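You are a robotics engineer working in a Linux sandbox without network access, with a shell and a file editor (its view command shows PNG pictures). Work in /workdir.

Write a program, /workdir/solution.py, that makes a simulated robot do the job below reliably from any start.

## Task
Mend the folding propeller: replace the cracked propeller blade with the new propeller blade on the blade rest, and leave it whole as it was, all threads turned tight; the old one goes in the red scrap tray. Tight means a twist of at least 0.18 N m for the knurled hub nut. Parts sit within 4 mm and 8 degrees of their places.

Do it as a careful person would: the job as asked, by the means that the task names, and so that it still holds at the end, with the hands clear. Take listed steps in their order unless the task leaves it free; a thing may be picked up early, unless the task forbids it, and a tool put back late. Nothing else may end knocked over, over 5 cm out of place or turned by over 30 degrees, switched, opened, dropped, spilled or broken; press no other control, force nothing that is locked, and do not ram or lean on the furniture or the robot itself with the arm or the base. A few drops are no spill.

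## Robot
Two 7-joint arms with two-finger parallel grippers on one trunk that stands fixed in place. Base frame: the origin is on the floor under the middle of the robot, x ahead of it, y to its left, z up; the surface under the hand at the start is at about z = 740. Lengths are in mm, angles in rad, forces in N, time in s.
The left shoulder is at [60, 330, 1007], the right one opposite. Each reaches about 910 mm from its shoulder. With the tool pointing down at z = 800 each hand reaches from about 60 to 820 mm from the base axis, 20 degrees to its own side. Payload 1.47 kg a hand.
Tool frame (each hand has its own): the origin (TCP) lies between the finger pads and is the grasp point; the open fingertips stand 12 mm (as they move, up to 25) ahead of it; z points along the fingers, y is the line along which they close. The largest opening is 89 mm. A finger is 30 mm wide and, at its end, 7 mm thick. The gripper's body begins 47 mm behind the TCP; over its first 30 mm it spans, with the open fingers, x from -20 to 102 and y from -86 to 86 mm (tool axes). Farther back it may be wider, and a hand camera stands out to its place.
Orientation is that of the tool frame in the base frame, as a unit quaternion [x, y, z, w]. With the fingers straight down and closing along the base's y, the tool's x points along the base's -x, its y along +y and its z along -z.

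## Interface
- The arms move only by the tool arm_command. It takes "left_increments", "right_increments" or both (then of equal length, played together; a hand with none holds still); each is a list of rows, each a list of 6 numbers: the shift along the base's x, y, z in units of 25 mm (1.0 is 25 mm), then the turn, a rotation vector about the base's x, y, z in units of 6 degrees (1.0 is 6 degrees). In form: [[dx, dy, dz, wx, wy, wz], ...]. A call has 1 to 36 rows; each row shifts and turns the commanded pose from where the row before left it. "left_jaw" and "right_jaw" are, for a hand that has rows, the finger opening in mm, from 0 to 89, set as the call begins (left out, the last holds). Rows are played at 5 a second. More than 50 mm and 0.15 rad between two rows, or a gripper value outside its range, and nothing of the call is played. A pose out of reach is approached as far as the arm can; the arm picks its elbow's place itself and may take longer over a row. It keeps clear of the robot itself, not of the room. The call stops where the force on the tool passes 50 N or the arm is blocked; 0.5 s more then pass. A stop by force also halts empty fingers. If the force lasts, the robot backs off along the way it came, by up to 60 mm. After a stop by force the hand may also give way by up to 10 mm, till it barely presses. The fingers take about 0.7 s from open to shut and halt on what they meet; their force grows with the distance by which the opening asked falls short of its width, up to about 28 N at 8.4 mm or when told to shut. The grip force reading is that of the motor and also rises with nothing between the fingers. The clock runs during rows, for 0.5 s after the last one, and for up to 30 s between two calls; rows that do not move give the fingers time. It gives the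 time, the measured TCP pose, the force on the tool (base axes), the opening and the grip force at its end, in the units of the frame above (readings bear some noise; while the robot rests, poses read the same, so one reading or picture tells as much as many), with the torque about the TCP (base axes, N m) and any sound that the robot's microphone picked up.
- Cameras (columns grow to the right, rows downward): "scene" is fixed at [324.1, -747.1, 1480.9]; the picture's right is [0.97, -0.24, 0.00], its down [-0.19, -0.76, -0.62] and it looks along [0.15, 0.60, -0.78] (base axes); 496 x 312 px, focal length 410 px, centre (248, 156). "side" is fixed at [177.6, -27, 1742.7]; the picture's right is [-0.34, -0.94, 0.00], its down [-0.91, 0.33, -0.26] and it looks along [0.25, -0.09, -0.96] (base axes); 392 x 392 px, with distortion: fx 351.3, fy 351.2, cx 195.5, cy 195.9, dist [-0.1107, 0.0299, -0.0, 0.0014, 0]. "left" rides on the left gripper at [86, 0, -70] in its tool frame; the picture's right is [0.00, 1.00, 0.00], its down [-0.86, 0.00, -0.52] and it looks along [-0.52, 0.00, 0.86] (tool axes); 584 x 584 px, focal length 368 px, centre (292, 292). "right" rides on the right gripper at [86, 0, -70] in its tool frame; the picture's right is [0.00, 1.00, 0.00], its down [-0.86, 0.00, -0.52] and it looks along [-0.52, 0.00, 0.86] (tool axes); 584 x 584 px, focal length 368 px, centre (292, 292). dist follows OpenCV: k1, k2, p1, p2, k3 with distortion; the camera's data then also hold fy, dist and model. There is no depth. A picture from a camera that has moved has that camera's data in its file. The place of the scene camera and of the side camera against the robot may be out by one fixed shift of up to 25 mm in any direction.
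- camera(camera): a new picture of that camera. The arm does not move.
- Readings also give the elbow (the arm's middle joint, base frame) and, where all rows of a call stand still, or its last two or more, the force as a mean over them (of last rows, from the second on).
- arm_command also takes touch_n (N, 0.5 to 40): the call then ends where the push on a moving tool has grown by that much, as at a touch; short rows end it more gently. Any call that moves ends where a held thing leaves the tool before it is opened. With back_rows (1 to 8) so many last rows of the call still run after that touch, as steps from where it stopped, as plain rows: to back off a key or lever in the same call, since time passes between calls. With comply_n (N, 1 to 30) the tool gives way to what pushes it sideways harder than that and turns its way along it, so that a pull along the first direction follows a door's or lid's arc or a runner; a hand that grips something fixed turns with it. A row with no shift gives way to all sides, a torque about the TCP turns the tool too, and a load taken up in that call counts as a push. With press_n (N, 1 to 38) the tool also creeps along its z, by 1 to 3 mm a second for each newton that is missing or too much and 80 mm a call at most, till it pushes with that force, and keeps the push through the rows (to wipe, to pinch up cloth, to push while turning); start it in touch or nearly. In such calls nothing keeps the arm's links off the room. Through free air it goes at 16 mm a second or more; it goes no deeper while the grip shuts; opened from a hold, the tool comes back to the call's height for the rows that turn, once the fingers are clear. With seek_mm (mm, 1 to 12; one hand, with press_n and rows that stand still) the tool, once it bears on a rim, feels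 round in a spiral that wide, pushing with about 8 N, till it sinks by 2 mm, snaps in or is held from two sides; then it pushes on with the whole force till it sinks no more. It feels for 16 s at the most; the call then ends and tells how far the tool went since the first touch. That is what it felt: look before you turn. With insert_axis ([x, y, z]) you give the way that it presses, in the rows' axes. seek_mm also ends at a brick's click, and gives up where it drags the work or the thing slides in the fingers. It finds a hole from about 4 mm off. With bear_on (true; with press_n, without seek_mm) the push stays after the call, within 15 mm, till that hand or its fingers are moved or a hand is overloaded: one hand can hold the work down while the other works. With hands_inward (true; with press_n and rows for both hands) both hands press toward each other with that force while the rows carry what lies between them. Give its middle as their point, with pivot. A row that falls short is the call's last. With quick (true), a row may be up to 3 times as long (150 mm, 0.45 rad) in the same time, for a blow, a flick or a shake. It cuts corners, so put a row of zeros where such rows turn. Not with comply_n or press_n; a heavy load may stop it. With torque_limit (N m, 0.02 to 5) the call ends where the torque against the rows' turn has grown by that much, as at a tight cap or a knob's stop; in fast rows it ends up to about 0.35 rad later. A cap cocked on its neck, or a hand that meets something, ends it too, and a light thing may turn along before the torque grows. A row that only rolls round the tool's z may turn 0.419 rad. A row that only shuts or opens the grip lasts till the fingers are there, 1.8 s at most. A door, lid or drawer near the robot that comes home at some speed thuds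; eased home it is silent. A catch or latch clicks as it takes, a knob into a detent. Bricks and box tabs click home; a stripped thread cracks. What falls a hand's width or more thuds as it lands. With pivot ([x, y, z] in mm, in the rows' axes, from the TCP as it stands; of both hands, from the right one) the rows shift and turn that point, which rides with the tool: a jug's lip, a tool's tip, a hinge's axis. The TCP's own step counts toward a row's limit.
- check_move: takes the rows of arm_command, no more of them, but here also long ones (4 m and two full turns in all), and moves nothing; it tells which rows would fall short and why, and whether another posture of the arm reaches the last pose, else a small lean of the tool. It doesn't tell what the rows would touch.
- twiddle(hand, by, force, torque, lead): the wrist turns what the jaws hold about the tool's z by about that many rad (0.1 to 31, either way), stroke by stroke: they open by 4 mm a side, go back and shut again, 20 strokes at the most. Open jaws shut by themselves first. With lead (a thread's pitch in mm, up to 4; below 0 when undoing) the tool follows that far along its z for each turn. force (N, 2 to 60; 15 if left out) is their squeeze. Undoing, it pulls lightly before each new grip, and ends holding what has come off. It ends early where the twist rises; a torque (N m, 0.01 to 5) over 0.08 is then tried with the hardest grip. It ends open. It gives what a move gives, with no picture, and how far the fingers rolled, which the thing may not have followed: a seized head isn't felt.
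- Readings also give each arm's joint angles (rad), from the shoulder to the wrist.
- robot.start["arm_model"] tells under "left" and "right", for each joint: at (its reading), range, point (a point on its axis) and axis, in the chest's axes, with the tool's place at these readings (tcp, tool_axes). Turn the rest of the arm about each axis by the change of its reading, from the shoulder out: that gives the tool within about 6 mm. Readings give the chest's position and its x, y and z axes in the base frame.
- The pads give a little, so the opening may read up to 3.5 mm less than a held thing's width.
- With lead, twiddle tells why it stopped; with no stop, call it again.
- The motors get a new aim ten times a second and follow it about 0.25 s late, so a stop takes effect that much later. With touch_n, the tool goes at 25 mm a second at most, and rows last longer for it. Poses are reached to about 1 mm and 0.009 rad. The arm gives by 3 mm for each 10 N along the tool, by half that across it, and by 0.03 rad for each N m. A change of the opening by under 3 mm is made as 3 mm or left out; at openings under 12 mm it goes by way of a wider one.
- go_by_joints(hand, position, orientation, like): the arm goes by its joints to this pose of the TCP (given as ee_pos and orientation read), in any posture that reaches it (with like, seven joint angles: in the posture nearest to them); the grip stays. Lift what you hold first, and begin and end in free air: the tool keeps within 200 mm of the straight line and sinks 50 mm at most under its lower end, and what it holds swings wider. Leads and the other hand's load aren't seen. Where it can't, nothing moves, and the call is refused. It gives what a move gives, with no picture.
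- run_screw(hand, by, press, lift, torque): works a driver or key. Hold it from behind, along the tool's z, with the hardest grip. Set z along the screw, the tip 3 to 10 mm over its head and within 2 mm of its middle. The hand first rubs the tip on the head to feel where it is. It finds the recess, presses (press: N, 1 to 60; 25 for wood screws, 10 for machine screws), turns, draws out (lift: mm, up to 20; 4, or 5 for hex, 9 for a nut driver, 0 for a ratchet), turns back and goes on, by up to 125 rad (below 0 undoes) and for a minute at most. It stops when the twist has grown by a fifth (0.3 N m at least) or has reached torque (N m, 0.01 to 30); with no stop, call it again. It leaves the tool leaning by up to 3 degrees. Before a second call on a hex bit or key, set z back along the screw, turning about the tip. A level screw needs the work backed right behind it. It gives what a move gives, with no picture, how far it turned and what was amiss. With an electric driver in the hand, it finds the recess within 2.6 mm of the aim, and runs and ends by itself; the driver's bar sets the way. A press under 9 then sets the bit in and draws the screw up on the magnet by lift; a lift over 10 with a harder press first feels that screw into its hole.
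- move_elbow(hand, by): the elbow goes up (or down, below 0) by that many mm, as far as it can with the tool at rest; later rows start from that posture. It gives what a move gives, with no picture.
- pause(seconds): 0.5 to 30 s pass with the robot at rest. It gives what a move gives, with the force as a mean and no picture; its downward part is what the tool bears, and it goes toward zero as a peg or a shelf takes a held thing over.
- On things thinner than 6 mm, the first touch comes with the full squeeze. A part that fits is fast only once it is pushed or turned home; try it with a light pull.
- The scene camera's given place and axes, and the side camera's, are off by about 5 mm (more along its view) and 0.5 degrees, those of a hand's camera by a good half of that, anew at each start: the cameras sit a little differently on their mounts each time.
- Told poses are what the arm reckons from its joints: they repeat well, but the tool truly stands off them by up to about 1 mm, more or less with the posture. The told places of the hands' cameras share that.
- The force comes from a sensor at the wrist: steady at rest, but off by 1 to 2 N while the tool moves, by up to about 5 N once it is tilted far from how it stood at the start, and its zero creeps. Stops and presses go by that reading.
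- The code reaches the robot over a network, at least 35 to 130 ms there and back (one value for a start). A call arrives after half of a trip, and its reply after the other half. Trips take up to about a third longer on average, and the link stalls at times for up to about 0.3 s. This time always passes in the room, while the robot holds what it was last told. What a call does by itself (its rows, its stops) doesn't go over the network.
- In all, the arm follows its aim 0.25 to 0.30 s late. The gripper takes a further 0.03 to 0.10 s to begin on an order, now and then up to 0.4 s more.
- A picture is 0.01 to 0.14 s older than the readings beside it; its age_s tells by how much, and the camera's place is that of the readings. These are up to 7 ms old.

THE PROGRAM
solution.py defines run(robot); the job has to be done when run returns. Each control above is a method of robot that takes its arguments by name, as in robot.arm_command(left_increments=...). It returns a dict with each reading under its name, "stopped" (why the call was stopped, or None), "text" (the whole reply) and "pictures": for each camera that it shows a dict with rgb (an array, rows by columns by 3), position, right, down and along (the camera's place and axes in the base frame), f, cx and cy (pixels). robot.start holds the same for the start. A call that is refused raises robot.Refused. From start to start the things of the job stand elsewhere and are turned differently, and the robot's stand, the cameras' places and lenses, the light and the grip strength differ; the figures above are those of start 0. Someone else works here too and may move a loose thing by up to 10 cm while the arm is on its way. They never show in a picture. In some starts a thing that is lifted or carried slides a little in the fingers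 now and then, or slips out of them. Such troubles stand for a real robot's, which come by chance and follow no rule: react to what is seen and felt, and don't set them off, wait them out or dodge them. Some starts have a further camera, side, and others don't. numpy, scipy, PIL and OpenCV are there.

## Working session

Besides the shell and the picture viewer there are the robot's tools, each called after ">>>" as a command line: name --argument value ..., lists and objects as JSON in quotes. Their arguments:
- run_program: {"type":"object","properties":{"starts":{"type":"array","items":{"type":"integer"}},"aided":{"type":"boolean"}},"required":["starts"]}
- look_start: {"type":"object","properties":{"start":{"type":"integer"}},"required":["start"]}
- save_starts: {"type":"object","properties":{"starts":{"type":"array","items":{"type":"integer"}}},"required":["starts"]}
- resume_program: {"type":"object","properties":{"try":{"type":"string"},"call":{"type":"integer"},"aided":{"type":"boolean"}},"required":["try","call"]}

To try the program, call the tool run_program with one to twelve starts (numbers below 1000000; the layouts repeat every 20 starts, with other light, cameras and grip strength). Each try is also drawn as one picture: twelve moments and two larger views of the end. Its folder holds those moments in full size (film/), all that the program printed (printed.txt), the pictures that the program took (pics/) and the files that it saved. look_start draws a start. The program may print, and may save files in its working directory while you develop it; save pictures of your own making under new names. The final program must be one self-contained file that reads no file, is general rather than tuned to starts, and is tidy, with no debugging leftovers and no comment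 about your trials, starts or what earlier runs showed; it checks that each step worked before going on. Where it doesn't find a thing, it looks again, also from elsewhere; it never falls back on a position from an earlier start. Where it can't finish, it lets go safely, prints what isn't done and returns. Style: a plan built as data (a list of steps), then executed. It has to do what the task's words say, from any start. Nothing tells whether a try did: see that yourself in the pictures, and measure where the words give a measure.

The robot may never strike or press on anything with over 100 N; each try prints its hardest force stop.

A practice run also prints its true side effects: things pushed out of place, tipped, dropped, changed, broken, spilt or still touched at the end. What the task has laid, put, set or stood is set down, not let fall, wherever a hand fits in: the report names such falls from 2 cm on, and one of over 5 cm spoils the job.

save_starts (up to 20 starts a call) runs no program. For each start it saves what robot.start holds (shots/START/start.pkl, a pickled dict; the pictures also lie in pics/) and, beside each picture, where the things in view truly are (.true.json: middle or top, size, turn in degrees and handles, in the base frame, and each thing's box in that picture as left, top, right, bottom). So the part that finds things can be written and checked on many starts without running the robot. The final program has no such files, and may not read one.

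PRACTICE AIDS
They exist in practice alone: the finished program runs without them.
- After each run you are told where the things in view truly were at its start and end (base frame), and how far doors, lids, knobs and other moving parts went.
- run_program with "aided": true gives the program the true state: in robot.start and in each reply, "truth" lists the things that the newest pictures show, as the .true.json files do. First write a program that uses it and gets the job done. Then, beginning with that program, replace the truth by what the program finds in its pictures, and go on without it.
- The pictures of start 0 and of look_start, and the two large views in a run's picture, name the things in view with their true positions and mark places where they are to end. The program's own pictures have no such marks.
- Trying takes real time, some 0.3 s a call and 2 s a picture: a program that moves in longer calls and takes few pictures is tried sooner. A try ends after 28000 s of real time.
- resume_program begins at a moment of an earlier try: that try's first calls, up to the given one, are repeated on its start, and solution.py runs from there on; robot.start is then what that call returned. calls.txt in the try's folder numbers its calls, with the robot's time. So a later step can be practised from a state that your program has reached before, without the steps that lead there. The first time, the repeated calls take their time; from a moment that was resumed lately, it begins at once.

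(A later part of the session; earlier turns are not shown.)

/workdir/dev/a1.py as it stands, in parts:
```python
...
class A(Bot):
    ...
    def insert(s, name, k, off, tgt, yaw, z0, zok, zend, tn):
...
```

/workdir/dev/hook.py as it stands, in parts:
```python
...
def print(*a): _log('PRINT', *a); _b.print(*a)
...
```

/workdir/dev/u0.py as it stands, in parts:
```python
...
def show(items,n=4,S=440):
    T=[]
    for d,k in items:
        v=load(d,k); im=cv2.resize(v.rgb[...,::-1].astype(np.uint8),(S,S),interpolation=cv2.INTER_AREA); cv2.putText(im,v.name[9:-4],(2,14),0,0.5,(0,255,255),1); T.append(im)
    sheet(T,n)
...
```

```bash
cd /workdir && python - <<'EOF'
import sys; sys.path.insert(0,'dev')
from u0 import *
show([('runs/015_start48',23),('runs/015_start48',25),('runs/015_start47',21),('runs/015_start47',22),('runs/015_start53',40),('runs/015_start53',41),('runs/015_start45',33),('runs/015_start53',37)],4,440)
import re
for d in sorted(glob.glob('runs/015_*')):
    G={}
    for l in open(d+'/log.txt'):
        m=re.match(r'\s+GRIP (.*?) \[(.*)\]',l)
        if m: G.setdefault(m[1].split()[-1],[]).append([float(x) for x in m[2].split()])
    pokes={}
    step=None
    for l in open(d+'/log.txt'):
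        if l.startswith('== ') and 'done' not in l: step=l[3:].strip()
        if 'look<look_from<put_on' in l: pokes[step[:16]]=pokes.get(step[:16],0)+1
    print(d[-2:],' | '.join(k+' '+' '.join(f'{g[1]:.1f}' for g in v) for k,v in G.items()), list(pokes.values()))
EOF
```

```text
41 cap 0.8 0.8 0.6 | nut -0.8 -0.2 0.8 | clamp 0.6 0.7 1.0 | blade 0.7 1.5 0.5 0.3 [1, 1, 1, 1]
42 cap -0.6 -1.7 -0.6 -0.6 -0.5 | nut 0.9 1.0 -0.4 | clamp -0.6 -0.7 -0.6 | blade -0.8 -0.1 -0.3 -0.5 [1, 1, 1, 3]
43 cap 0.9 0.7 0.4 0.6 0.9 | nut 0.2 0.5 0.7 | clamp 0.6 0.7 0.6 | blade 0.6 0.7 0.5 0.7 [1, 1, 1, 3]
44 cap 0.8 0.2 0.7 0.7 0.7 | nut -0.0 1.0 0.5 | clamp 0.7 0.6 1.6 | blade 1.0 1.0 0.8 0.3 [1, 1, 1, 3]
45 cap -0.9 -0.5 -0.3 -0.8 | nut 0.6 0.2 -0.5 | clamp -0.8 -0.5 | blade -0.5 -0.6 -0.6 -0.4 [1, 1, 2]
46 cap -0.9 -1.6 -0.7 -0.9 | nut 0.1 0.5 -1.1 | clamp -1.3 0.2 -1.2 | blade -0.9 -0.8 -0.9 -0.9 [1, 1, 1, 2]
47 cap 1.5 1.2 1.3 1.4 | nut -0.3 0.0 1.2 | clamp 1.6 1.1 1.2 | blade 0.9 1.0 1.3 1.6 [1, 1, 1, 2]
48 cap -0.8 | nut -0.9 | clamp -0.9 []
50 cap 0.2 0.1 -0.1 | nut 1.0 0.8 -0.0 | clamp -0.1 0.4 -0.2 | blade -0.1 0.5 -0.6 -0.5 [1, 1, 1, 1]
51 cap 1.4 1.1 0.9 | nut 0.8 0.2 1.2 | clamp 0.8 1.1 0.9 | blade 1.2 0.5 -0.1 1.2 [1, 1, 1, 1]
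52 cap 1.0 1.1 0.8 | nut 1.0 0.6 1.0 | clamp 1.1 0.6 0.8 0.9 | blade 1.1 0.7 0.0 0.7 0.8 [2, 2, 1, 1]
53 cap 1.0 -0.1 1.2 1.4 1.4 1.1 1.3 1.5 1.2 | nut -1.1 -0.6 1.3 | clamp 0.9 -1.2 1.1 | blade 1.2 0.5 -1.2 0.6 0.9 1.0 0.7 [3, 1, 1, 7]
```

View /tmp/m.png

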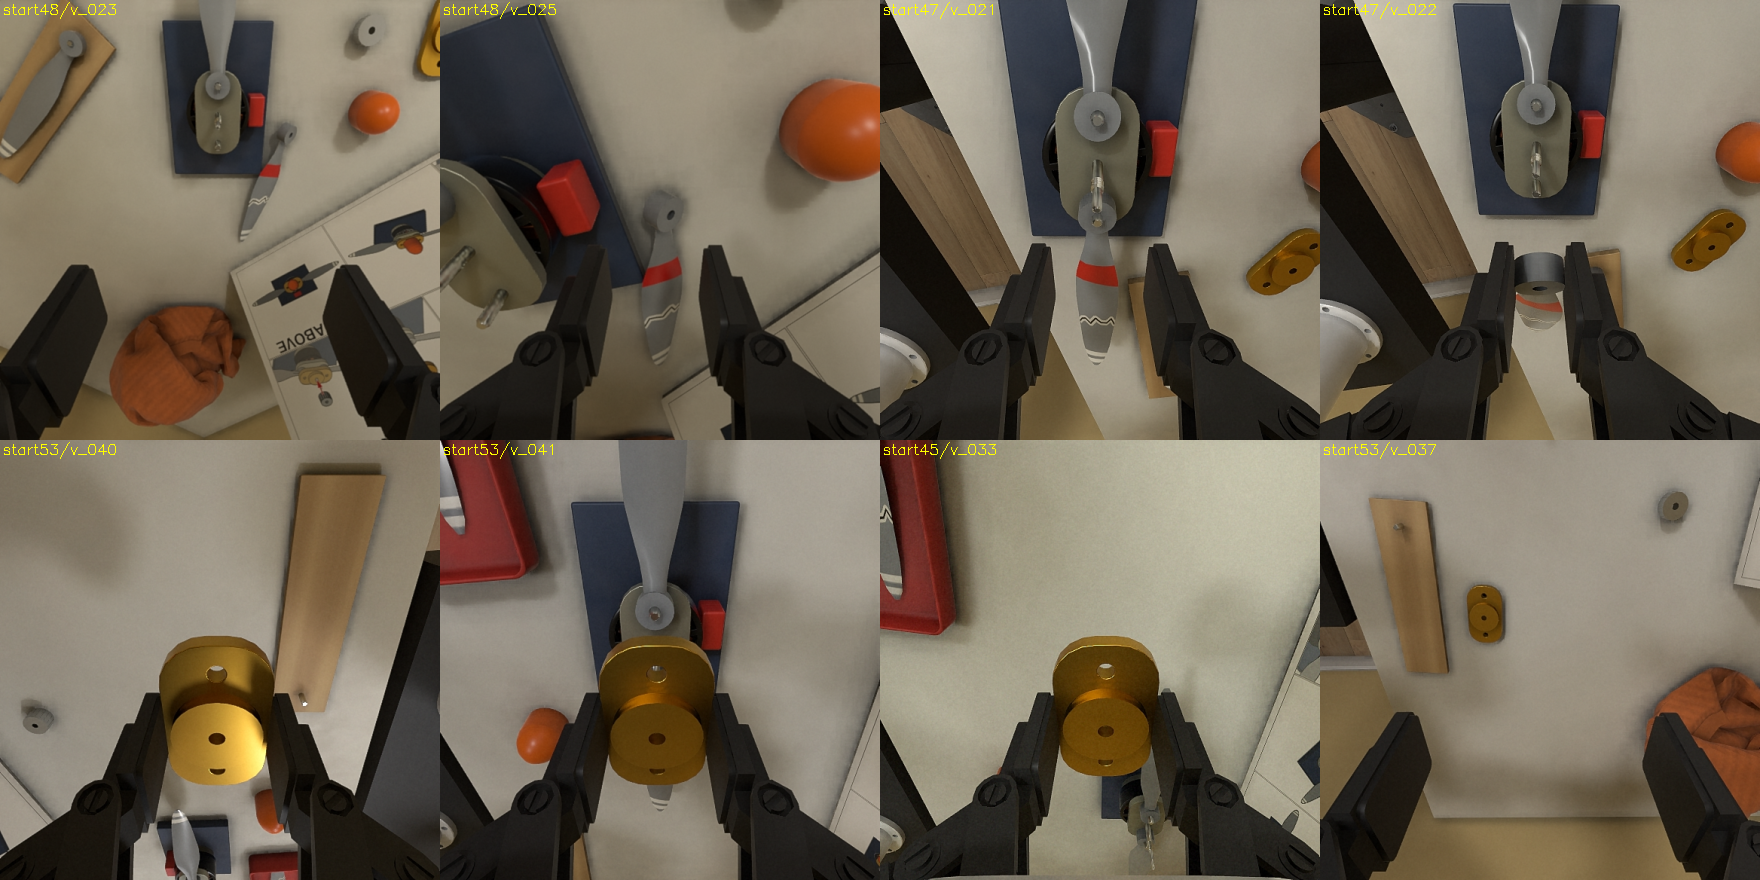

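```bash
cd /workdir && cat dev/mk.sh && cat dev/hook.py && cat dev/vis.py
```

```text
#!/bin/bash
cd /workdir; if [ "$1" = final ]; then cat dev/vis.py dev/ctl.py > solution.py; else cat dev/vis.py dev/ctl.py dev/hook.py > solution.py; fi; python -m py_compile solution.py && wc -l solution.py; rm -rf __pycache__


# ---- development logging
import pickle as _pk, sys as _sys, time as _time, builtins as _b, traceback as _tb
_LOG = open('log.txt', 'w'); np.set_printoptions(precision=2, suppress=True, linewidth=200)
def _log(*a): _LOG.write(' '.join(str(x) for x in a) + '\n'); _LOG.flush()
def print(*a): _log('PRINT', *a); _b.print(*a)
def _e6(X): return np.r_[X[:3, 3], Rotation.from_matrix(X[:3, :3]).as_euler('ZYX', degrees=True)[::-1]].round(1)
_N = {id(v): k for k, v in list(globals().items()) if isinstance(v, Shape)}
_S = dict(n=0, pic=0, truth=None)
_call = Arm.call
def _c(self, control, **a):
    _S['n'] += 1; self.reading['stopped'] = None
    try: return _call(self, control, **a)
    finally:
        r = self.reading; f = _sys._getframe(1); names = []
        while f and f.f_code.co_name != 'carry_out':
            if not f.f_code.co_name.startswith('_') and f.f_code.co_name != 'play': names.append(f.f_code.co_name)
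            f = f.f_back
        known = ('t:', 'left_', 'right_', 'chest', 'left joints', 'right joints', 'stops so', 'stopped', 'truth')
        extra = ' | '.join(l for l in r['text'].split('\n') if l and not l.startswith(known))[:300] if control != 'camera' else ''
        _log(f"{_S['n']:3d} {'<'.join(names[:4]):44s} t={r['t']:.0f} {_e6(self.hand)} F={r['right_contact_force']} w={r['right_width']} j7={np.degrees(r['right_joint angles'][6]):.0f}", (r.get('stopped') or '')[:130], extra)
Arm.call = _c
_look = Arm.look
def _l(self):
    v = _look(self); _S['pic'] += 1; v.n = _S['pic']; p = dict(self.reading['pictures']['right'])
    p.update(truth=self.reading.get('truth'), right_pos=self.reading['right_ee_pos'], right_quat=self.reading['right_orientation'], right_width=self.opening, mount=self.mount, tint=self.tint)
    _S['truth'] = p['truth']
    _pk.dump(p, open(f'v_{v.n:03d}.pkl', 'wb')); _log('    PIC', v.n); return v
Arm.look = _l
_fit = fit
def fit(shape, views, guess, spread, rounds=1, needed=0.6):
    X, s = _fit(shape, views, guess, spread, rounds, needed); who = _sys._getframe(1); nm = who.f_code.co_name
    _log(f'    FIT {_N[id(shape)]} {nm} pic{views[0].n} s={s:.2f} col={colour_share(shape, X, views[0]):.2f} X={_e6(X)} d={offset(guess, X).round(1)}'); return X, s
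_mg = Job.measure_grip
def _m(self, part, view): _mg(self, part, view); _log('    GRIP', part.name, _e6(part.grip))
Job.measure_grip = _m
_co = carry_out
def carry_out(job, step):
    t = _time.process_time(); _log('==', step.words); ok = _co(job, step)
    _log('== done', ok, f'cpu {_time.process_time() - t:.1f}', *(('mount', job.arm.mount, 'stand', _e6(job.stand)) if 'find the prop' in step.words and ok else ())); return ok
_run = run
def run(robot):
    try: _run(robot)
    except Exception: _log(_tb.format_exc()); raise
"""Mend the folding propeller: swap the cracked blade for the new one and rebuild the hub.

The right arm does the work and its hand camera does all the seeing: wire models of the parts
are fitted to the edges in its pictures. Lengths are in mm and angles in degrees. A pose is a
4 x 4 matrix. A part's frame stands at the middle of its underside (a blade's: under its eye)
with z up and x along it. The hand's frame stands at the TCP with z up the fingers, y along
their closing line and x away from the camera.
"""
import copy
import itertools
from collections import namedtuple
from dataclasses import dataclass

import cv2
import numpy as np
from scipy.spatial.transform import Rotation

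TABLE = 740.0
PIN_RADIUS = 27.0                            # from the shaft to each blade's pin
TOOL_TO_HAND = np.diag([-1.0, 1.0, -1.0])


# ---------------------------------------------------------------------------------- poses

def pose(x=0.0, y=0.0, z=0.0, yaw=0.0):
    return moved(np.eye(4), [x, y, z, 0, 0, yaw])


def moved(X, delta):
    """X shifted by delta[:3] and turned by the rotation vector delta[3:], in its own axes."""
    step = np.eye(4)
    step[:3, :3] = Rotation.from_rotvec(np.radians(delta[3:])).as_matrix()
    step[:3, 3] = delta[:3]
    return X @ step


def apply(X, points):
    return np.asarray(points, float) @ X[:3, :3].T + X[:3, 3]


def inverse(X):
    return np.linalg.inv(X)


def yaw_of(X):
    return np.degrees(np.arctan2(X[1, 0], X[0, 0]))


def tilt_of(X):
    return np.degrees(np.arccos(np.clip(X[2, 2], -1, 1)))


def wrap(angle):
    return (angle + 180) % 360 - 180


def apart(A, B):
    """The horizontal distance between two poses."""
    return np.linalg.norm(A[:2, 3] - B[:2, 3])


def at_height(X, z):
    Y = X.copy()
    Y[2, 3] = z
    return Y


def raised(X, by):
    return at_height(X, X[2, 3] + by)


def levelled(X):
    return pose(*X[:3, 3], yaw_of(X))


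def offset(A, B):
    """The delta by which A has to be moved to become B."""
    step = inverse(A) @ B
    return np.r_[step[:3, 3], np.degrees(Rotation.from_matrix(step[:3, :3]).as_rotvec())]


# --------------------------------------------------------------------------------- shapes

def along(line, count):
    """Evenly spaced points of a polyline, each row with its tangent: x, y, z, tx, ty, tz."""
    line = np.asarray(line, float)
    length = np.r_[0, np.cumsum(np.linalg.norm(np.diff(line, axis=0), axis=1))]

    def at(s):
        return np.stack([np.interp(s, length, column) for column in line.T], axis=1)

    s = (np.arange(count) + 0.5) / count * length[-1]
    tangent = at(s + 0.4) - at(s - 0.4)
    return np.c_[at(s), tangent / np.linalg.norm(tangent, axis=1, keepdims=True)]


def oval(half_x, half_y, radius, z, count):
    """Edge points round a rectangle with rounded corners, anticlockwise."""
    angle = np.radians(np.arange(0.01, 361, 2.5))
    cos, sin = np.cos(angle), np.sin(angle)
    return along(np.c_[radius * cos + np.sign(cos) * (half_x - radius),
                       radius * sin + np.sign(sin) * (half_y - radius), np.full(len(cos), z)], count)


def circle(radius, z, count, x=0.0):
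    return oval(radius, radius, radius, z, count) + [x, 0, 0, 0, 0, 0]


def facing(edges, eye, margin=0):
    """Which points of an anticlockwise outline lie on a wall that faces the eye."""
    to_eye = eye - edges[:, :3]
    return to_eye[:, 0] * edges[:, 4] - to_eye[:, 1] * edges[:, 3] > margin


def unhidden(edges, eye, slabs):
    """The edge points not hidden by slabs, each (half_x, half_y, corner radius, bottom, top)."""
    points, hidden = edges[:, :3], np.zeros(len(edges), bool)
    for half_x, half_y, radius, bottom, top in slabs:
        low = np.maximum(bottom, points[:, 2])
        for share in (0.1, 0.5, 1.0):
            t = (low + share * (top - low) - points[:, 2]) / (eye[2] - points[:, 2])
            crossing = np.abs(points + t[:, None] * (eye - points))[:, :2]
            outside = np.maximum(crossing - [half_x - radius, half_y - radius], 0)
            hidden |= (top > points[:, 2] + 0.5) & (np.hypot(*outside.T) < radius - 0.15)
    return edges[~hidden]


def silhouette(points, eye, count):
    """The outline of a convex body with these surface points, as the eye sees it."""
    ahead = points.mean(0) - eye
    axes = np.linalg.svd(ahead[None])[2]
    seen = (points - eye) @ axes[1:].T / ((points - eye) @ ahead)[:, None]
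    hull = cv2.convexHull(np.float32(seen / np.abs(seen).max() * 1000), returnPoints=False)[:, 0]
    return along(points[np.r_[hull, hull[0]]], count)


BASE_TOP = oval(80, 55, 2, 12, 100)
MOTOR = (30, 30, 30, 12, 50)
CLAMP_BOTTOM, CLAMP_TOP = oval(39, 22, 18.6, 0.5, 60), oval(39, 22, 18.6, 7.6, 60)
CLAMP_PIN_HOLES = np.r_[circle(3.5, 7.8, 12, PIN_RADIUS), circle(3.5, 7.8, 12, -PIN_RADIUS)]
CLAMP_BOSS = np.r_[circle(18.4, 14, 36), circle(3.2, 14, 12)]
NUT_BOTTOM, NUT_TOP = circle(13, 0, 40), np.r_[circle(13, 15, 40), circle(3.25, 15, 20)]
EYE_BOTTOM, EYE_TOP = circle(10.9, 0, 40), np.r_[circle(10.9, 12, 40), circle(3.15, 12, 20)]
CAP_DOME = [circle(22 * np.cos(a) ** 1.17, 22.2 + 25.3 * np.sin(a), 60)
            for a in np.radians(np.arange(0, 90, 4))]
CAP_SKIN = np.concatenate([circle(22, 0, 60)] + CAP_DOME)[:, :3]
TRAY_SKIN = np.r_[oval(119, 49.5, 10, 3, 200), oval(119.5, 50, 10, 29, 200)][:, :3]
# Sections of a blade: distance from the pin, half the width, rise of the leading edge.
AIRFOIL = np.array([[12, 6.6, 0.2], [24, 8, 0.6], [38, 11.2, 1.9], [52, 14.4, 4.3], [66, 15.5, 5.3],
                    [85, 15.4, 5.1], [115, 13.1, 3.5], [147, 10, 1.8], [160, 7.4, 1.1], [170, 2.7, 0.3]])
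BLADE_RIM = np.r_[AIRFOIL * [1, -1, -1], AIRFOIL[::-1]] + [0, 0, 6]
BLADE_LINES = np.concatenate(
    [along(BLADE_RIM, 100)]
    + [along([[s, -w, 6.8 - w / 6], [s, w, 6.8 + w / 6]], 5)                 # the white stripes
       for s, w in ((147.1, 8), (153.9, 7), (158.5, 6), (165, 4))])


def base_edges(eye):
    """The stand's foot. Its near walls mirror the table, so only the far edges are sharp."""
    return unhidden(BASE_TOP[~facing(BASE_TOP, eye, 15)], eye, [MOTOR])


def whole_stand_edges(eye):
    clamp = np.r_[CLAMP_TOP, CLAMP_PIN_HOLES] + [0, 0, 70, 0, 0, 0]
    cap = [(22, 22, 22, 78, 108), (18, 18, 18, 108, 118), (11, 11, 11, 118, 125)]
    return unhidden(np.r_[base_edges(eye), clamp], eye, cap)


def clamp_edges(eye):
    edges = np.r_[CLAMP_BOTTOM[facing(CLAMP_BOTTOM, eye)], CLAMP_TOP, CLAMP_PIN_HOLES, CLAMP_BOSS]
    return unhidden(edges, eye, [(18.4, 18.4, 18.4, 8, 14)])


def nut_edges(eye):
    return np.r_[NUT_BOTTOM[facing(NUT_BOTTOM, eye)], NUT_TOP]


def blade_edges(eye):
    bottom = EYE_BOTTOM[facing(EYE_BOTTOM, eye) & (EYE_BOTTOM[:, 0] < 7)]
    return np.r_[bottom, EYE_TOP, unhidden(BLADE_LINES, eye, [(11, 11, 11, 0, 12)])]


class Shape:
    """How a thing looks: its edges from a given eye point, its colour and its plan view."""

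    def __init__(self, edges, colour, plan, level, yaws, cell):
        self.edges, self.colour = edges, colour
        self.plan = plan[:, :2]              # its outline from above
        self.level = level                   # the height at which that outline shows
        self.yaws, self.cell = yaws, cell    # the steps of a search for it


HALF_TURN, FULL_TURN = np.arange(0, 180, 5), np.arange(0, 360, 4)
BASE = Shape(base_edges, 'blue', BASE_TOP, 12, HALF_TURN, 3)
WHOLE_STAND = Shape(whole_stand_edges, 'blue', BASE_TOP, 12, HALF_TURN, 3)
TRAY = Shape(lambda eye: silhouette(TRAY_SKIN, eye, 120), 'red', TRAY_SKIN[200:], 24, HALF_TURN, 4)
CAP = Shape(lambda eye: silhouette(CAP_SKIN, eye, 120), 'orange', CAP_SKIN[:60], 21, [0], 2)
CLAMP = Shape(clamp_edges, 'gold', CLAMP_TOP, 7, HALF_TURN[::2], 2)
NUT = Shape(nut_edges, 'grey', NUT_TOP[:40], 15, [0], 1)
BLADE = Shape(blade_edges, 'grey', np.r_[BLADE_RIM, EYE_TOP[5:35, :3]], 8, FULL_TURN, 2)


# ------------------------------------------------------------------------------- pictures

class View:
    """A picture of the hand camera, with the hand's pose and opening when it was taken."""

    def __init__(self, picture, hand, opening, mount, tint=None):
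        self.rgb = np.asarray(picture['rgb'])[..., :3].astype(np.float32)
        self.focal, self.centre = picture['f'], np.array([picture['cx'], picture['cy']]) - 0.5
        told = np.eye(4)
        told[:3, :3] = Rotation.from_matrix(
            np.c_[picture['right'], picture['down'], picture['along']]).as_matrix()
        told[:3, 3] = picture['position']
        self.camera, self.hand, self.opening = moved(told, mount), hand, opening
        upper = self.rgb[:int(0.6 * len(self.rgb)):2, ::2].reshape(-1, 3)
        pale = (upper.min(1) >= 0.65 * upper.max(1)) & (upper.sum(1) >= np.percentile(upper.sum(1), 40))
        white = np.median(upper[pale] if pale.any() else upper, axis=0) + 1     # the table's colour
        self.tint = white / white[1] if tint is None else tint
        self.white = self.tint * white[1]
        smooth = cv2.GaussianBlur(self.rgb / white[1], (0, 0), 0.8)
        self.slope = [cv2.Sobel(smooth, cv2.CV_32F, 1 - k, k, scale=1 / 8) for k in (0, 1)]

    def remounted(self, shift):
        other = copy.copy(self)
        other.camera = moved(self.camera, shift)
        return other

    def project(self, points):
        q = apply(inverse(self.camera), points)
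        return self.focal * q[:, :2] / np.maximum(q[:, 2:], 1) + self.centre

    def shows(self, points):
        """Which points lie in the picture and are not behind the fingers."""
        u, v = self.project(points).T
        rows, columns = self.rgb.shape[:2]
        inside = (u > 4) & (u < columns - 5) & (v > 4) & (v < rows - 22)
        eye = apply(inverse(self.hand), self.camera[:3, 3])
        ray = apply(inverse(self.hand), points) - eye
        tips = np.interp(self.opening, [44, 60, 89], [26, 23, 14])
        t = np.minimum((15 - eye[0]) / np.maximum(ray[:, 0], 1e-6),
                       (eye[2] + tips) / np.maximum(-ray[:, 2], 1e-6))
        end = eye + np.minimum(t, 1)[:, None] * ray
        return inside & ~((end[:, 0] > -16.5) & (np.abs(end[:, 1]) > self.opening / 2 - 1))

    def sharpness(self, pixels, normals, offsets):
        """The strength of edges across the normals, at these offsets from the pixels."""
        where = np.float32(pixels[:, None] + offsets[None, :, None] * normals[:, None])
        du, dv = (cv2.remap(s, where[..., 0], where[..., 1], cv2.INTER_LINEAR) for s in self.slope)
        nu, nv = normals[:, 0, None, None], normals[:, 1, None, None]
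        across, lengthwise = du * nu + dv * nv, dv * nu - du * nv
        return np.maximum(np.linalg.norm(across, axis=2) - 0.7 * np.linalg.norm(lengthwise, axis=2), 0)

    def sample(self, grid):
        """The colours at a grid of points, as shares of the table's, and which of them are seen."""
        points = grid.reshape(-1, 3)
        where = np.float32(self.project(points)).reshape(*grid.shape[:2], 2)
        rgb = cv2.remap(cv2.GaussianBlur(self.rgb, (0, 0), 0.7), where[..., 0], where[..., 1],
                        cv2.INTER_LINEAR, borderMode=cv2.BORDER_REPLICATE)
        return np.float32((rgb + 8) / (self.white + 8)), self.shows(points).reshape(grid.shape[:2])

    def share(self, colour, points):
        """The share of the points in view that have this colour."""
        rgb, seen = self.sample(np.asarray(points)[None])
        return (coloured(rgb, colour) & seen).sum() / max(seen.sum(), 1)


def coloured(rgb, colour):
    light = np.log(rgb[..., 1])
    red, blue = np.log(rgb[..., 0]) - light, np.log(rgb[..., 2]) - light
    return {'blue': (blue > 0.11) & (red < -0.02) & (light < -0.5),
            'red': (red > 0.5) & (blue > -0.33 * red),
            'orange': (red > 0.43) & (red < 0.95) & (blue < -0.38 * red),
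            'gold': (red > 0.05) & (red < 0.48) & (blue < -0.55),
            'grey': (abs(red) < 0.12) & (abs(blue + 0.1) < 0.21) & (light < -0.15) & (light > -1.1),
            'table': (abs(red) < 0.08) & (abs(blue + 0.06) < 0.14) & (light > -0.65)}[colour]


def plane_grid(x_range, y_range, z, cell):
    x, y = np.meshgrid(np.arange(*x_range, cell), np.arange(*y_range, cell))
    return np.dstack([x, y, np.full(x.shape, z)]).astype(float)


def edge_field(rgb):
    """Edge strength from 0 to 1, as a vector at twice the angle of the edge's normal."""
    smooth = cv2.GaussianBlur(rgb, (0, 0), 0.7)
    dx, dy = (cv2.Sobel(smooth, cv2.CV_32F, 1 - k, k, scale=1 / 8) for k in (0, 1))
    energy = (dx * dx + dy * dy).sum(2)
    field = np.dstack([(dx * dx - dy * dy).sum(2), 2 * (dx * dy).sum(2)])
    return field / (energy + 0.002)[..., None]


def match_edges(shape, X, view, reach):
    """Pair the shape's edge points with the picture's edges up to reach pixels away.

    Returns the edge points in view, their places in the camera's frame, their normals in the picture,
    the distances to the edges found, and those edges' strength from 0 to 1.
    """
    edges = shape.edges(apply(inverse(X), view.camera[:3, 3]))
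    edges = edges[view.shows(apply(X, edges[:, :3]))]
    if len(edges) < 5:
        return None
    points = apply(X, edges[:, :3])
    pixels = view.project(points)
    tangent = view.project(apply(X, edges[:, :3] + 0.2 * edges[:, 3:])) - pixels
    normals = tangent[:, ::-1] * [1, -1] / (np.linalg.norm(tangent, axis=1, keepdims=True) + 1e-9)
    offsets = np.arange(-reach - 1, reach + 1.1, 0.5)
    profile = view.sharpness(pixels, normals, offsets)
    middle = profile[:, 2:-2]
    strength = middle / (middle + 0.02) * (middle >= profile[:, 1:-3]) * (middle > profile[:, 3:-1])
    row, best = np.arange(len(edges)), (strength * np.exp(-0.5 * (offsets[2:-2] / reach) ** 2)).argmax(1)
    before, peak, after = (profile[row, best + k] for k in (0, 2, 4))
    fraction = np.clip(0.5 * (before - after) / np.minimum(before - 2 * peak + after, -1e-6), -0.5, 0.5)
    return (edges, apply(inverse(view.camera), points), normals, offsets[best + 2] + fraction,
            strength[row, best])


def adjust(shape, views, guess, spreads, start, reach):
    """Least squares on the edges. Returns how far the shape and the camera are off their guesses.

    Both are given as shifts and turns in their own axes, twelve numbers in all. The spreads say
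    how far each number is expected to go; a spread of 0 holds it fixed.
    """
    spreads, delta = np.array(spreads, float), np.array(start, float)
    free = spreads > 0
    for r in [r for r in (16, 13, 10, 7, 5, 4, 3) if r <= reach] + [2, 2, 1.5, 1.5]:
        X = moved(guess, delta[:6])
        normal = np.diag(spreads[free] ** -2)
        pull = -normal @ delta[free]
        for view in views:
            view = view.remounted(delta[6:])
            matches = match_edges(shape, X, view, r)
            if matches is None:
                continue
            edges, q, normals, miss, strength = matches
            push = view.focal / q[:, 2:] * np.c_[normals, -(normals * q[:, :2]).sum(1) / q[:, 2]]
            own = push @ (inverse(view.camera) @ X)[:3, :3]
            J = np.c_[own, np.radians(np.cross(edges[:, :3], own)), -push, -np.radians(np.cross(q, push))][:, free]
            weight = strength ** 2 / (1 + (2 * miss / r) ** 2) / max(0.6, 0.3 * r) ** 2
            normal += J.T @ (weight[:, None] * J)
            pull += J.T @ (weight * miss)
        delta[free] += np.linalg.solve(normal, pull)
    return delta


def fit(shape, views, guess, spread, rounds=1, needed=0.6):
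    """The shape's pose near guess that suits the views best, and the support for it.

    Each of the rounds tries again from starts all round the best pose so far.
    """
    spreads = np.r_[spread, np.zeros(6)]

    def attempt(start):
        delta = adjust(shape, views, guess, spreads, start, 10)
        return np.mean([support(shape, moved(guess, delta[:6]), view, needed) for view in views]), delta

    score, delta = attempt(np.zeros(12))
    for _ in range(rounds):
        if score > 0.85:
            break
        steps = [sign * 1.5 * step for step in np.diag(spreads)[spreads > 1] for sign in (1, -1)]
        score, delta = max([(score, delta)] + [attempt(delta + step) for step in steps], key=lambda a: a[0])
    return moved(guess, delta[:6]), score


def support(shape, X, view, needed=0.6):
    """From 0 to 1: how well the picture's edges bear out the shape at this pose.

    Lengthwise and crosswise edges count alike, and each kind is marked down where less than the
    needed share of it is in view.
    """
    matches = match_edges(shape, X, view, 2)
    if matches is None:
        return 0.0
    seen, _, _, miss, strength = matches
    borne_out = np.minimum(1.6 * strength, 1) * np.exp(-miss ** 2 / 2)
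    every = shape.edges(apply(inverse(X), view.camera[:3, 3]))
    kinds = [[(abs(edges[:, 3]) > abs(edges[:, 4])) == lengthwise for edges in (seen, every)]
             for lengthwise in (True, False)]
    return float(np.mean([borne_out[some].sum() / max(some.sum(), needed * whole.sum(), 1)
                          for some, whole in kinds]))


def flat(points, z):
    return np.c_[points[:, :2], np.full(len(points), z)]


def colour_share(shape, X, view):
    """How much of the shape's inside has its colour."""
    middle = shape.plan.mean(0)
    inside = np.concatenate([middle + k * (shape.plan - middle) for k in (0.6, 0.8)])
    return view.share(shape.colour, apply(X, flat(inside, shape.level)))


def candidates(shape, view, z, count=4):
    """The likeliest level poses of the shape round the hand, standing at height z."""
    middle, radius = view.hand[:2, 3], 40 + 0.85 * (view.hand[2, 3] - TABLE)
    cell, centre = shape.cell, (shape.plan.max(0) + shape.plan.min(0)) / 2
    half = int(np.linalg.norm(shape.plan - centre, axis=1).max() / cell) + 6
    span = radius + half * cell + np.linalg.norm(centre)
    grid = plane_grid(middle[0] + np.array([-span, span]), middle[1] + np.array([-span, span]),
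                      z + shape.level, cell)
    rgb, seen = view.sample(grid)
    layers = np.float32(np.dstack([edge_field(rgb), coloured(rgb, shape.colour)]) * seen[..., None])
    layers = cv2.GaussianBlur(layers, (0, 0), 0.8)
    edges = shape.edges(np.array([0.01, 0.02, 1e4]))
    best, best_yaw = np.full(grid.shape[:2], -1.0), np.zeros(grid.shape[:2])
    for yaw in shape.yaws:
        turn = pose(yaw=yaw)[:2, :2]
        body = np.zeros((2 * half + 1,) * 2, np.float32)
        cv2.fillPoly(body, [np.int32(np.round((shape.plan - centre) @ turn.T / cell)) + half], 1)
        fringe = cv2.dilate(body, np.ones((9, 9))) - body
        template = np.zeros(body.shape + (3,), np.float32)
        template[..., 2] = 0.6 * (body / body.sum() - 0.7 * fringe / fringe.sum())
        column, row = np.int32(np.round((edges[:, :2] - centre) @ turn.T / cell)).T + half
        angle = 2 * (np.arctan2(edges[:, 4], edges[:, 3]) + np.radians(yaw + 90))
        np.add.at(template, (row, column), np.c_[np.cos(angle), np.sin(angle), 0 * angle] / len(edges))
        score = cv2.matchTemplate(layers, template, cv2.TM_CCORR)
        score = np.pad(score, half, constant_values=-1)
        best_yaw[score > best] = yaw
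        best = np.maximum(best, score)
    found = []
    while len(found) < count and best.max() > 0.15:
        row, column = np.unravel_index(best.argmax(), best.shape)
        found.append(pose(*grid[row, column, :2], z, best_yaw[row, column]) @ pose(*-centre))
        cv2.circle(best, (int(column), int(row)), max(half // 3, 4), -1.0, -1)
    return found


class TableMap:
    """How far each place on the table is from the nearest thing or edge, as the views show it."""
    CELL, X_RANGE, Y_RANGE = 4, (100, 900), (-780, 500)

    def __init__(self, views):
        self.grid = plane_grid(self.X_RANGE, self.Y_RANGE, TABLE, self.CELL)
        taken, known = np.zeros(self.grid.shape[:2], bool), np.zeros(self.grid.shape[:2], bool)
        for view in views:
            rgb, seen = view.sample(self.grid)
            smooth = np.linalg.norm(edge_field(rgb), axis=2) < 0.55
            taken |= seen & ~(smooth & coloured(rgb, 'table'))
            known |= seen
        _, labels, stats, _ = cv2.connectedComponentsWithStats(np.uint8(taken | ~known))
        free = (labels == 0) | (stats[labels, cv2.CC_STAT_AREA] < 8)
        self.room = self.CELL * cv2.distanceTransform(np.pad(np.uint8(free), 1), cv2.DIST_L2, 5)[1:-1, 1:-1]

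    def clearance(self, points):
        cells = np.int32(np.round((points[..., :2] - self.grid[0, 0, :2]) / self.CELL))
        return self.room[np.clip(cells[..., 1], 0, len(self.room) - 1),
                         np.clip(cells[..., 0], 0, self.room.shape[1] - 1)]
```

```bash
cd /workdir && sed -n 1,340p dev/ctl.py
```

```text
# ------------------------------------------------------------------------------------ arm

SHOULDER = np.array([60.0, -330.0])
CARRY = 915.0           # the hand's height on its way: what it holds then clears the hub
TURNING_X = 430.0       # on this line a held blade swings clear of the robot and the table's back
WRIST_GAP = 15          # the wrist cannot point the hand's x this nearly away from the shoulder
STILL = [0.0] * 6


class Trouble(Exception):
    """Something did not go as planned; the step may be tried again."""


def polar(H):
    """The distance and the bearing of a pose from the shoulder."""
    dx, dy = H[:2, 3] - SHOULDER
    return np.hypot(dx, dy), np.degrees(np.arctan2(dy, dx))


def reach_at(z):
    return 64 + np.sqrt(645 ** 2 - (z - 760) ** 2)


def workable(H):
    """Whether the hand can come down to this pose from its carrying height."""
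    distance, bearing = polar(H)
    return 140 < distance < reach_at(CARRY) and abs(wrap(yaw_of(H) - bearing)) > WRIST_GAP


def within_reach(H):
    """The upright pose nearest to H that the hand can take."""
    distance, bearing = polar(H)
    wrist = np.clip((yaw_of(H) - bearing) % 360, WRIST_GAP, 360 - WRIST_GAP)
    return pose(*SHOULDER, H[2, 3], bearing) @ pose(np.clip(distance, 200, reach_at(H[2, 3])), yaw=wrist)


def rows_between(start, end, step, turn=None):
    """Rows that go straight from start to end while the yaw changes by turn, or the short way."""
    if turn is None:
        turn = wrap(yaw_of(end) - yaw_of(start))
    shift = end[:3, 3] - start[:3, 3]
    lean, last_lean = (offset(levelled(H), H) for H in (start, end))
    count = int(max(np.linalg.norm(shift) / step, (abs(turn) + np.linalg.norm(last_lean - lean)) / 8)) + 1
    attitudes = Rotation.from_matrix(
        [moved(pose(yaw=yaw_of(start) + share * turn), lean + share * (last_lean - lean))[:3, :3]
         for share in np.linspace(0, 1, count + 1)])
    spins = np.degrees((attitudes[1:] * attitudes[:-1].inv()).as_rotvec())
    return np.c_[np.tile(shift / count / 25, (count, 1)), spins / 6].tolist() + [STILL]


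class Arm:
    """The right arm with its fingers and its camera."""

    def __init__(self, robot):
        self.robot, self.reading = robot, dict(robot.start)
        self.aim = self.hand                         # the pose that the arm was last told
        self.held = None                             # the part in the fingers
        self.mount, self.tint = np.zeros(6), None    # the camera's error of place, and its colour cast
        self.sounds = ''

    def pose_of(self, side):
        H = pose(*self.reading[side + '_ee_pos'])
        H[:3, :3] = Rotation.from_quat(self.reading[side + '_orientation']).as_matrix() @ TOOL_TO_HAND
        return H

    @property
    def hand(self):
        return self.pose_of('right')

    @property
    def opening(self):
        return self.reading['right_width']

    def call(self, control, **arguments):
        """Use one of the robot's controls. Returns why it stopped early, if it did."""
        try:
            reply = getattr(self.robot, control)(**arguments)
        except self.robot.Refused as refusal:
            raise Trouble(f'{control} was refused: {refusal}') from refusal
        self.reading.update(reply)
        self.sounds += ''.join(line for line in reply['text'].splitlines() if line.startswith('heard'))
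        if self.held and self.opening < self.held.width - 6:
            part, self.held, self.aim = self.held, None, self.hand
            raise Trouble(f'the {part.name} slipped out of the fingers')
        return reply.get('stopped') or ''

    def play(self, rows, side='right', **options):
        for first in range(0, len(rows), 36):
            stopped = self.call('arm_command', **{side + '_increments': rows[first:first + 36]}, **options)
            if stopped:
                return stopped
        return ''

    def swing_to(self, target, like):
        """Go to target by the joints, into the posture nearest to like."""
        orientation = Rotation.from_matrix(target[:3, :3] @ TOOL_TO_HAND).as_quat()
        self.call('go_by_joints', hand='right', position=target[:3, 3].tolist(),
                  orientation=orientation.tolist(), like=like)
        self.aim = self.hand

    def move(self, target, step=35, turn=None, opening=None):
        """Go straight to target through free air."""
        options = {} if opening is None else {'right_jaw': opening}
        stopped = self.play(rows_between(self.aim, target, step, turn), **options)
        miss = offset(target, self.hand)
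        if stopped or np.abs(miss).max() > 4:
            self.aim = self.hand
            raise Trouble(f'the hand did not get where it was sent ({stopped or "it fell short"})')
        self.aim = moved(target, 0.3 * miss)

    def feel(self, z, touch, step=5):
        """Go straight up or down to height z, but end at a push of touch N. Returns whether it did."""
        stopped = self.play(rows_between(self.aim, at_height(self.aim, z), step), touch_n=touch)
        self.aim = at_height(self.aim, self.hand[2, 3] if stopped else z)
        return bool(stopped)

    def rise(self, z):
        if self.aim[2, 3] < z - 1:
            self.move(at_height(self.aim, z), step=15)

    def turn_to(self, target):
        """The change of yaw that takes the hand to target without passing the wrist's limit."""
        here, there = polar(self.aim)[1], polar(target)[1]
        wrist = 180 - np.degrees(self.reading['right_joint angles'][6])
        wrist += wrap(yaw_of(self.aim) - here - wrist)
        return (yaw_of(target) - there) % 360 - wrist + there - here

    def travel(self, target, opening=None):
        """Go to target: up, across, and feeling the way down."""
        z, turn = target[2, 3], self.turn_to(target)
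        if apart(self.aim, target) < 10 and abs(turn) < 10:
            self.rise(z)
            height = self.aim[2, 3]
        else:
            self.rise(CARRY)
            height = max(CARRY, z)
        if self.held and abs(turn) > 45:
            first, second = (within_reach(pose(TURNING_X, H[1, 3], CARRY, yaw_of(H))) for H in (self.aim, target))
            self.move(first, turn=wrap(yaw_of(first) - yaw_of(self.aim)))
            self.move(second, turn=self.turn_to(second))
            turn = self.turn_to(target)
        self.move(at_height(target, height), turn=turn, opening=opening)
        if z < height - 1 and self.feel(z, touch=10):
            raise Trouble('something is in the way of the hand')

    def set_opening(self, opening):
        self.play([STILL] * 3, right_jaw=opening)

    def twiddle(self, **arguments):
        stopped = self.call('twiddle', hand='right', **arguments)
        self.aim = self.hand
        return stopped

    def look(self):
        self.call('camera', camera='right')
        view = View(self.reading['pictures']['right'], self.hand, self.opening, self.mount, self.tint)
        self.tint = view.tint
        return view

    def look_from(self, target, opening=89):
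        self.travel(target, None if self.held else opening)
        return self.look()


# ---------------------------------------------------------------------------------- parts

BAND = np.array([[x, y, 7] for x in range(44, 55, 2) for y in range(-6, 7, 3)])   # red on the cracked blade
HUB_TOPS = np.r_[BASE_TOP, circle(45, 50, 40), oval(39, 22, 19, 78, 30), circle(4, 110, 4)][:, :3]
TRAY_RIM = oval(115, 45, 6, 30, 200)[:, :3]
TRAY_FLOOR = 4
BODY = (-102, 20, 86, 47)            # the gripper's body as a box: x from and to, half of y, its bottom


@dataclass(eq=False)
class Part:
    """A part of the propeller: how it is handled, and where it is."""
    name: str
    shape: Shape
    seat: np.ndarray                 # its place in the stand's frame
    height: float
    width: float                     # between the fingers
    depth: float                     # from the TCP down to its underside, when it is gripped
    entry: float                     # it first meets the hub this high over its seat
    home: float                      # once it is lower than this over its seat, it has gone on
    touch: float                     # the push with which it is put on, in N
    lying: tuple                     # how far it may be rolled, pitched and yawed where it lies
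    swaying: tuple                   # the same in the fingers
    cracked: bool = False
    place: np.ndarray = None         # where it was last seen lying
    grip: np.ndarray = None          # its pose in the hand's frame

    @property
    def opening(self):
        return self.width + 16

    @property
    def is_round(self):
        return len(self.shape.yaws) == 1

    def matches(self, view, X):
        """Whether what lies at X may be this part: only the cracked blade has a red band."""
        red = view.share('red', apply(X, BAND))
        return self.shape is not BLADE or (red > 0.15 if self.cracked else red < 0.5)

    def hand_for(self, place):
        """The hand's pose that puts the held part there, levelling it if it tilts only a little."""
        H = place @ inverse(self.grip)
        if tilt_of(H) > 8:
            H = levelled(H)
            H[:3, 3] = place[:3, 3] - H[:3, :3] @ self.grip[:3, 3]
        return H

    def boxes(self, held):
        """The room that the hand takes at this part, as boxes like BODY that reach upward."""
        boxes = [BODY, (-20, 20, self.opening / 2 + 33, 22), (-15, 15, self.opening / 2 + 13, -25)]
        if held:
            x, y, _ = apply(self.grip, flat(self.shape.plan, 0)).T
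            boxes.append((x.min(), x.max(), np.abs(y).max(), -self.depth))
        return boxes


def blade(name, seat, cracked=False):
    return Part(name, BLADE, seat, height=13, width=23, depth=26.5, entry=20, home=5, touch=6,
                lying=(7, 3, 4), swaying=(4, 3, 4), cracked=cracked)


def gap(H, boxes, points):
    """The least sideways distance from the points to the boxes of a hand at H."""
    x, y, z = apply(inverse(H), points).T
    return min(np.hypot(np.maximum(np.maximum(back - x, x - front), 0), np.maximum(np.abs(y) - half, 0))
               [z > bottom - 3].min(initial=1000) for back, front, half, bottom in boxes)


def outline(box):
    """Points round a box, seen from above."""
    back, front, half, _ = box
    return oval((front - back) / 2, half, 1, 0, 28)[:, :3] + [(front + back) / 2, 0, 0]


def turned_like(X, yaw):
    """X or X turned half round, whichever has its yaw nearer to the given one."""
    return X if abs(wrap(yaw_of(X) - yaw)) <= 90 else X @ pose(yaw=180)


# ------------------------------------------------------------------------------------ job

LEFT_HAND_ASIDE = pose(200, 680, 1150, 60)
ELBOW_UP = [0, -0.3, 0, 1.9, 0, 1.4, -1.57]
OVERVIEWS = [pose(430, -30, 1100, -90), pose(430, -336, 1100, -90), pose(430, 80, 1100, 90)]
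OTHER_VIEWS = [pose(430, -230, 1100, 90), pose(480, -380, 1080, 180), pose(480, -120, 1080, 180),
               pose(400, 130, 1080, 180)]
# The hand's poses in the stand's frame from which the stand and the camera's mount are measured.
STAND_VIEWS = [pose(0, 0, 260, 180), pose(0, 0, 190, 180), pose(0, 0, 170, -90),
               pose(-90, 0, 250), pose(30, 0, 250), pose(0, 0, 165)]
HOVER = 55              # the hand has a last look at a part from this high over its grip
OVER_HUB = 893.0        # the hand's height for a last look at the hub with a part in the fingers
SEEN = 0.62             # the support from which a thing counts as seen
# Where a part is tried on its seat, one place after the other.
POKES = [pose()] * 2 + [pose(yaw=a) @ pose(r, yaw=-a) for r, count in ((1.1, 6), (2.2, 10))
                        for a in np.arange(count) * 360 / count]


class Job:
    """What is known of the work place, and the actions that the plan is made of."""

    def __init__(self, robot):
        self.arm = Arm(robot)
        self.cap = Part('spinner cap', CAP, pose(z=78), height=47, width=44, depth=28, entry=21, home=3,
                        touch=3, lying=(0, 0, 0), swaying=(1, 3, 0))
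        self.nut = Part('hub nut', NUT, pose(z=84), height=15, width=26, depth=27, entry=26, home=16,
                        touch=4, lying=(0, 0, 0), swaying=(1, 3, 0))
        self.clamp = Part('blade clamp', CLAMP, pose(z=70), height=14, width=44, depth=26, entry=40, home=3,
                          touch=6, lying=(0, 0, 5), swaying=(1, 3, 1))
        self.old = blade('cracked blade', pose(PIN_RADIUS, 0, 58), cracked=True)
        self.new = blade('new blade', pose(PIN_RADIUS, 0, 58))
        self.other = blade('other blade', pose(-PIN_RADIUS, 0, 58, 180))
        self.parts = [self.cap, self.nut, self.clamp, self.old, self.other, self.new]
        self.stand = self.tray = self.table = None
        self.overviews = []
        self.used_spots = []

    # Finding things

    def search(self):
        """Views from over the hand's present place, then from all over the table."""
        here = at_height(levelled(self.arm.aim), 1020)
        for vantage in [here, here @ pose(yaw=180)] + OVERVIEWS + OTHER_VIEWS:
            yield self.arm.look_from(within_reach(vantage))

    def locate(self, name, shape, views, yaw):
        """Spot the stand or the tray in one of the views and measure its place from over it."""
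        def spot(view):
            fits = [fit(shape, [view], X, [8, 8, 0, 0, 0, 4], rounds=0) for X in candidates(shape, view, TABLE)]
            fits = [(X, score) for X, score in fits if score > 0.55 and colour_share(shape, X, view) > 0.35]
            return turned_like(max(fits, key=lambda f: f[1])[0], yaw) if fits else None

        for view in views:
            place = spot(view)
            if place is not None:
                place = spot(self.arm.look_from(within_reach(place @ pose(-40, 0, 300))))
            if place is not None:
                return place
        raise Trouble(f'the {name} is nowhere to be seen')

    def check_stand(self, view):
        """Make sure that the stand is where it was, or follow it. Returns how it has moved."""
        stand, score = fit(BASE, [view], self.stand, [3, 3, 0, 0, 0, 2], needed=0.4)
        if score < 0.45:
            stand = self.locate('motor stand', BASE, self.search(), yaw_of(self.stand))
        if np.abs(offset(self.stand, stand)).max() < 1.2:
            return np.eye(4)
        shift, self.stand = stand @ inverse(self.stand), stand
        for part in self.parts:
            if part.place is not None and not self.is_off(part):
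                part.place = shift @ part.place
        return shift

    def sightings(self, part, view, lead=None):
        """Where the view shows the part: at the lead, else on its seat, else anywhere on the table."""
        def borne_out(guesses, spread, needed, least=SEEN):
            fits = [fit(part.shape, [view], X, np.r_[spread, part.lying], 2, needed) for X in guesses]
            return [X for X, score in sorted(fits, key=lambda f: -f[1])
                    if score > least and part.matches(view, X)]

        seat = self.stand @ part.seat
        on_table = lead is not None and lead[2, 3] < TABLE + 40
        rest, spread = (8, [4, 4, 4]) if part.shape is BLADE else (0, [4, 4, 1.5])
        return ((on_table and borne_out([lead], spread, 0.4))
                or borne_out([seat], [0.2, 0.2, 3], 0.4, least=0.55)
                or borne_out(candidates(part.shape, view, TABLE + rest), spread, 0.6))

    def grip_pose(self, part, place):
        """The hand's pose for gripping the part at this place, turned to where it has room."""
        grip = raised(levelled(place), part.depth)
        grip[2, 3] = max(grip[2, 3], TABLE + 26)
        obstacles = self.obstacles(part)

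        def merit(turn):
```

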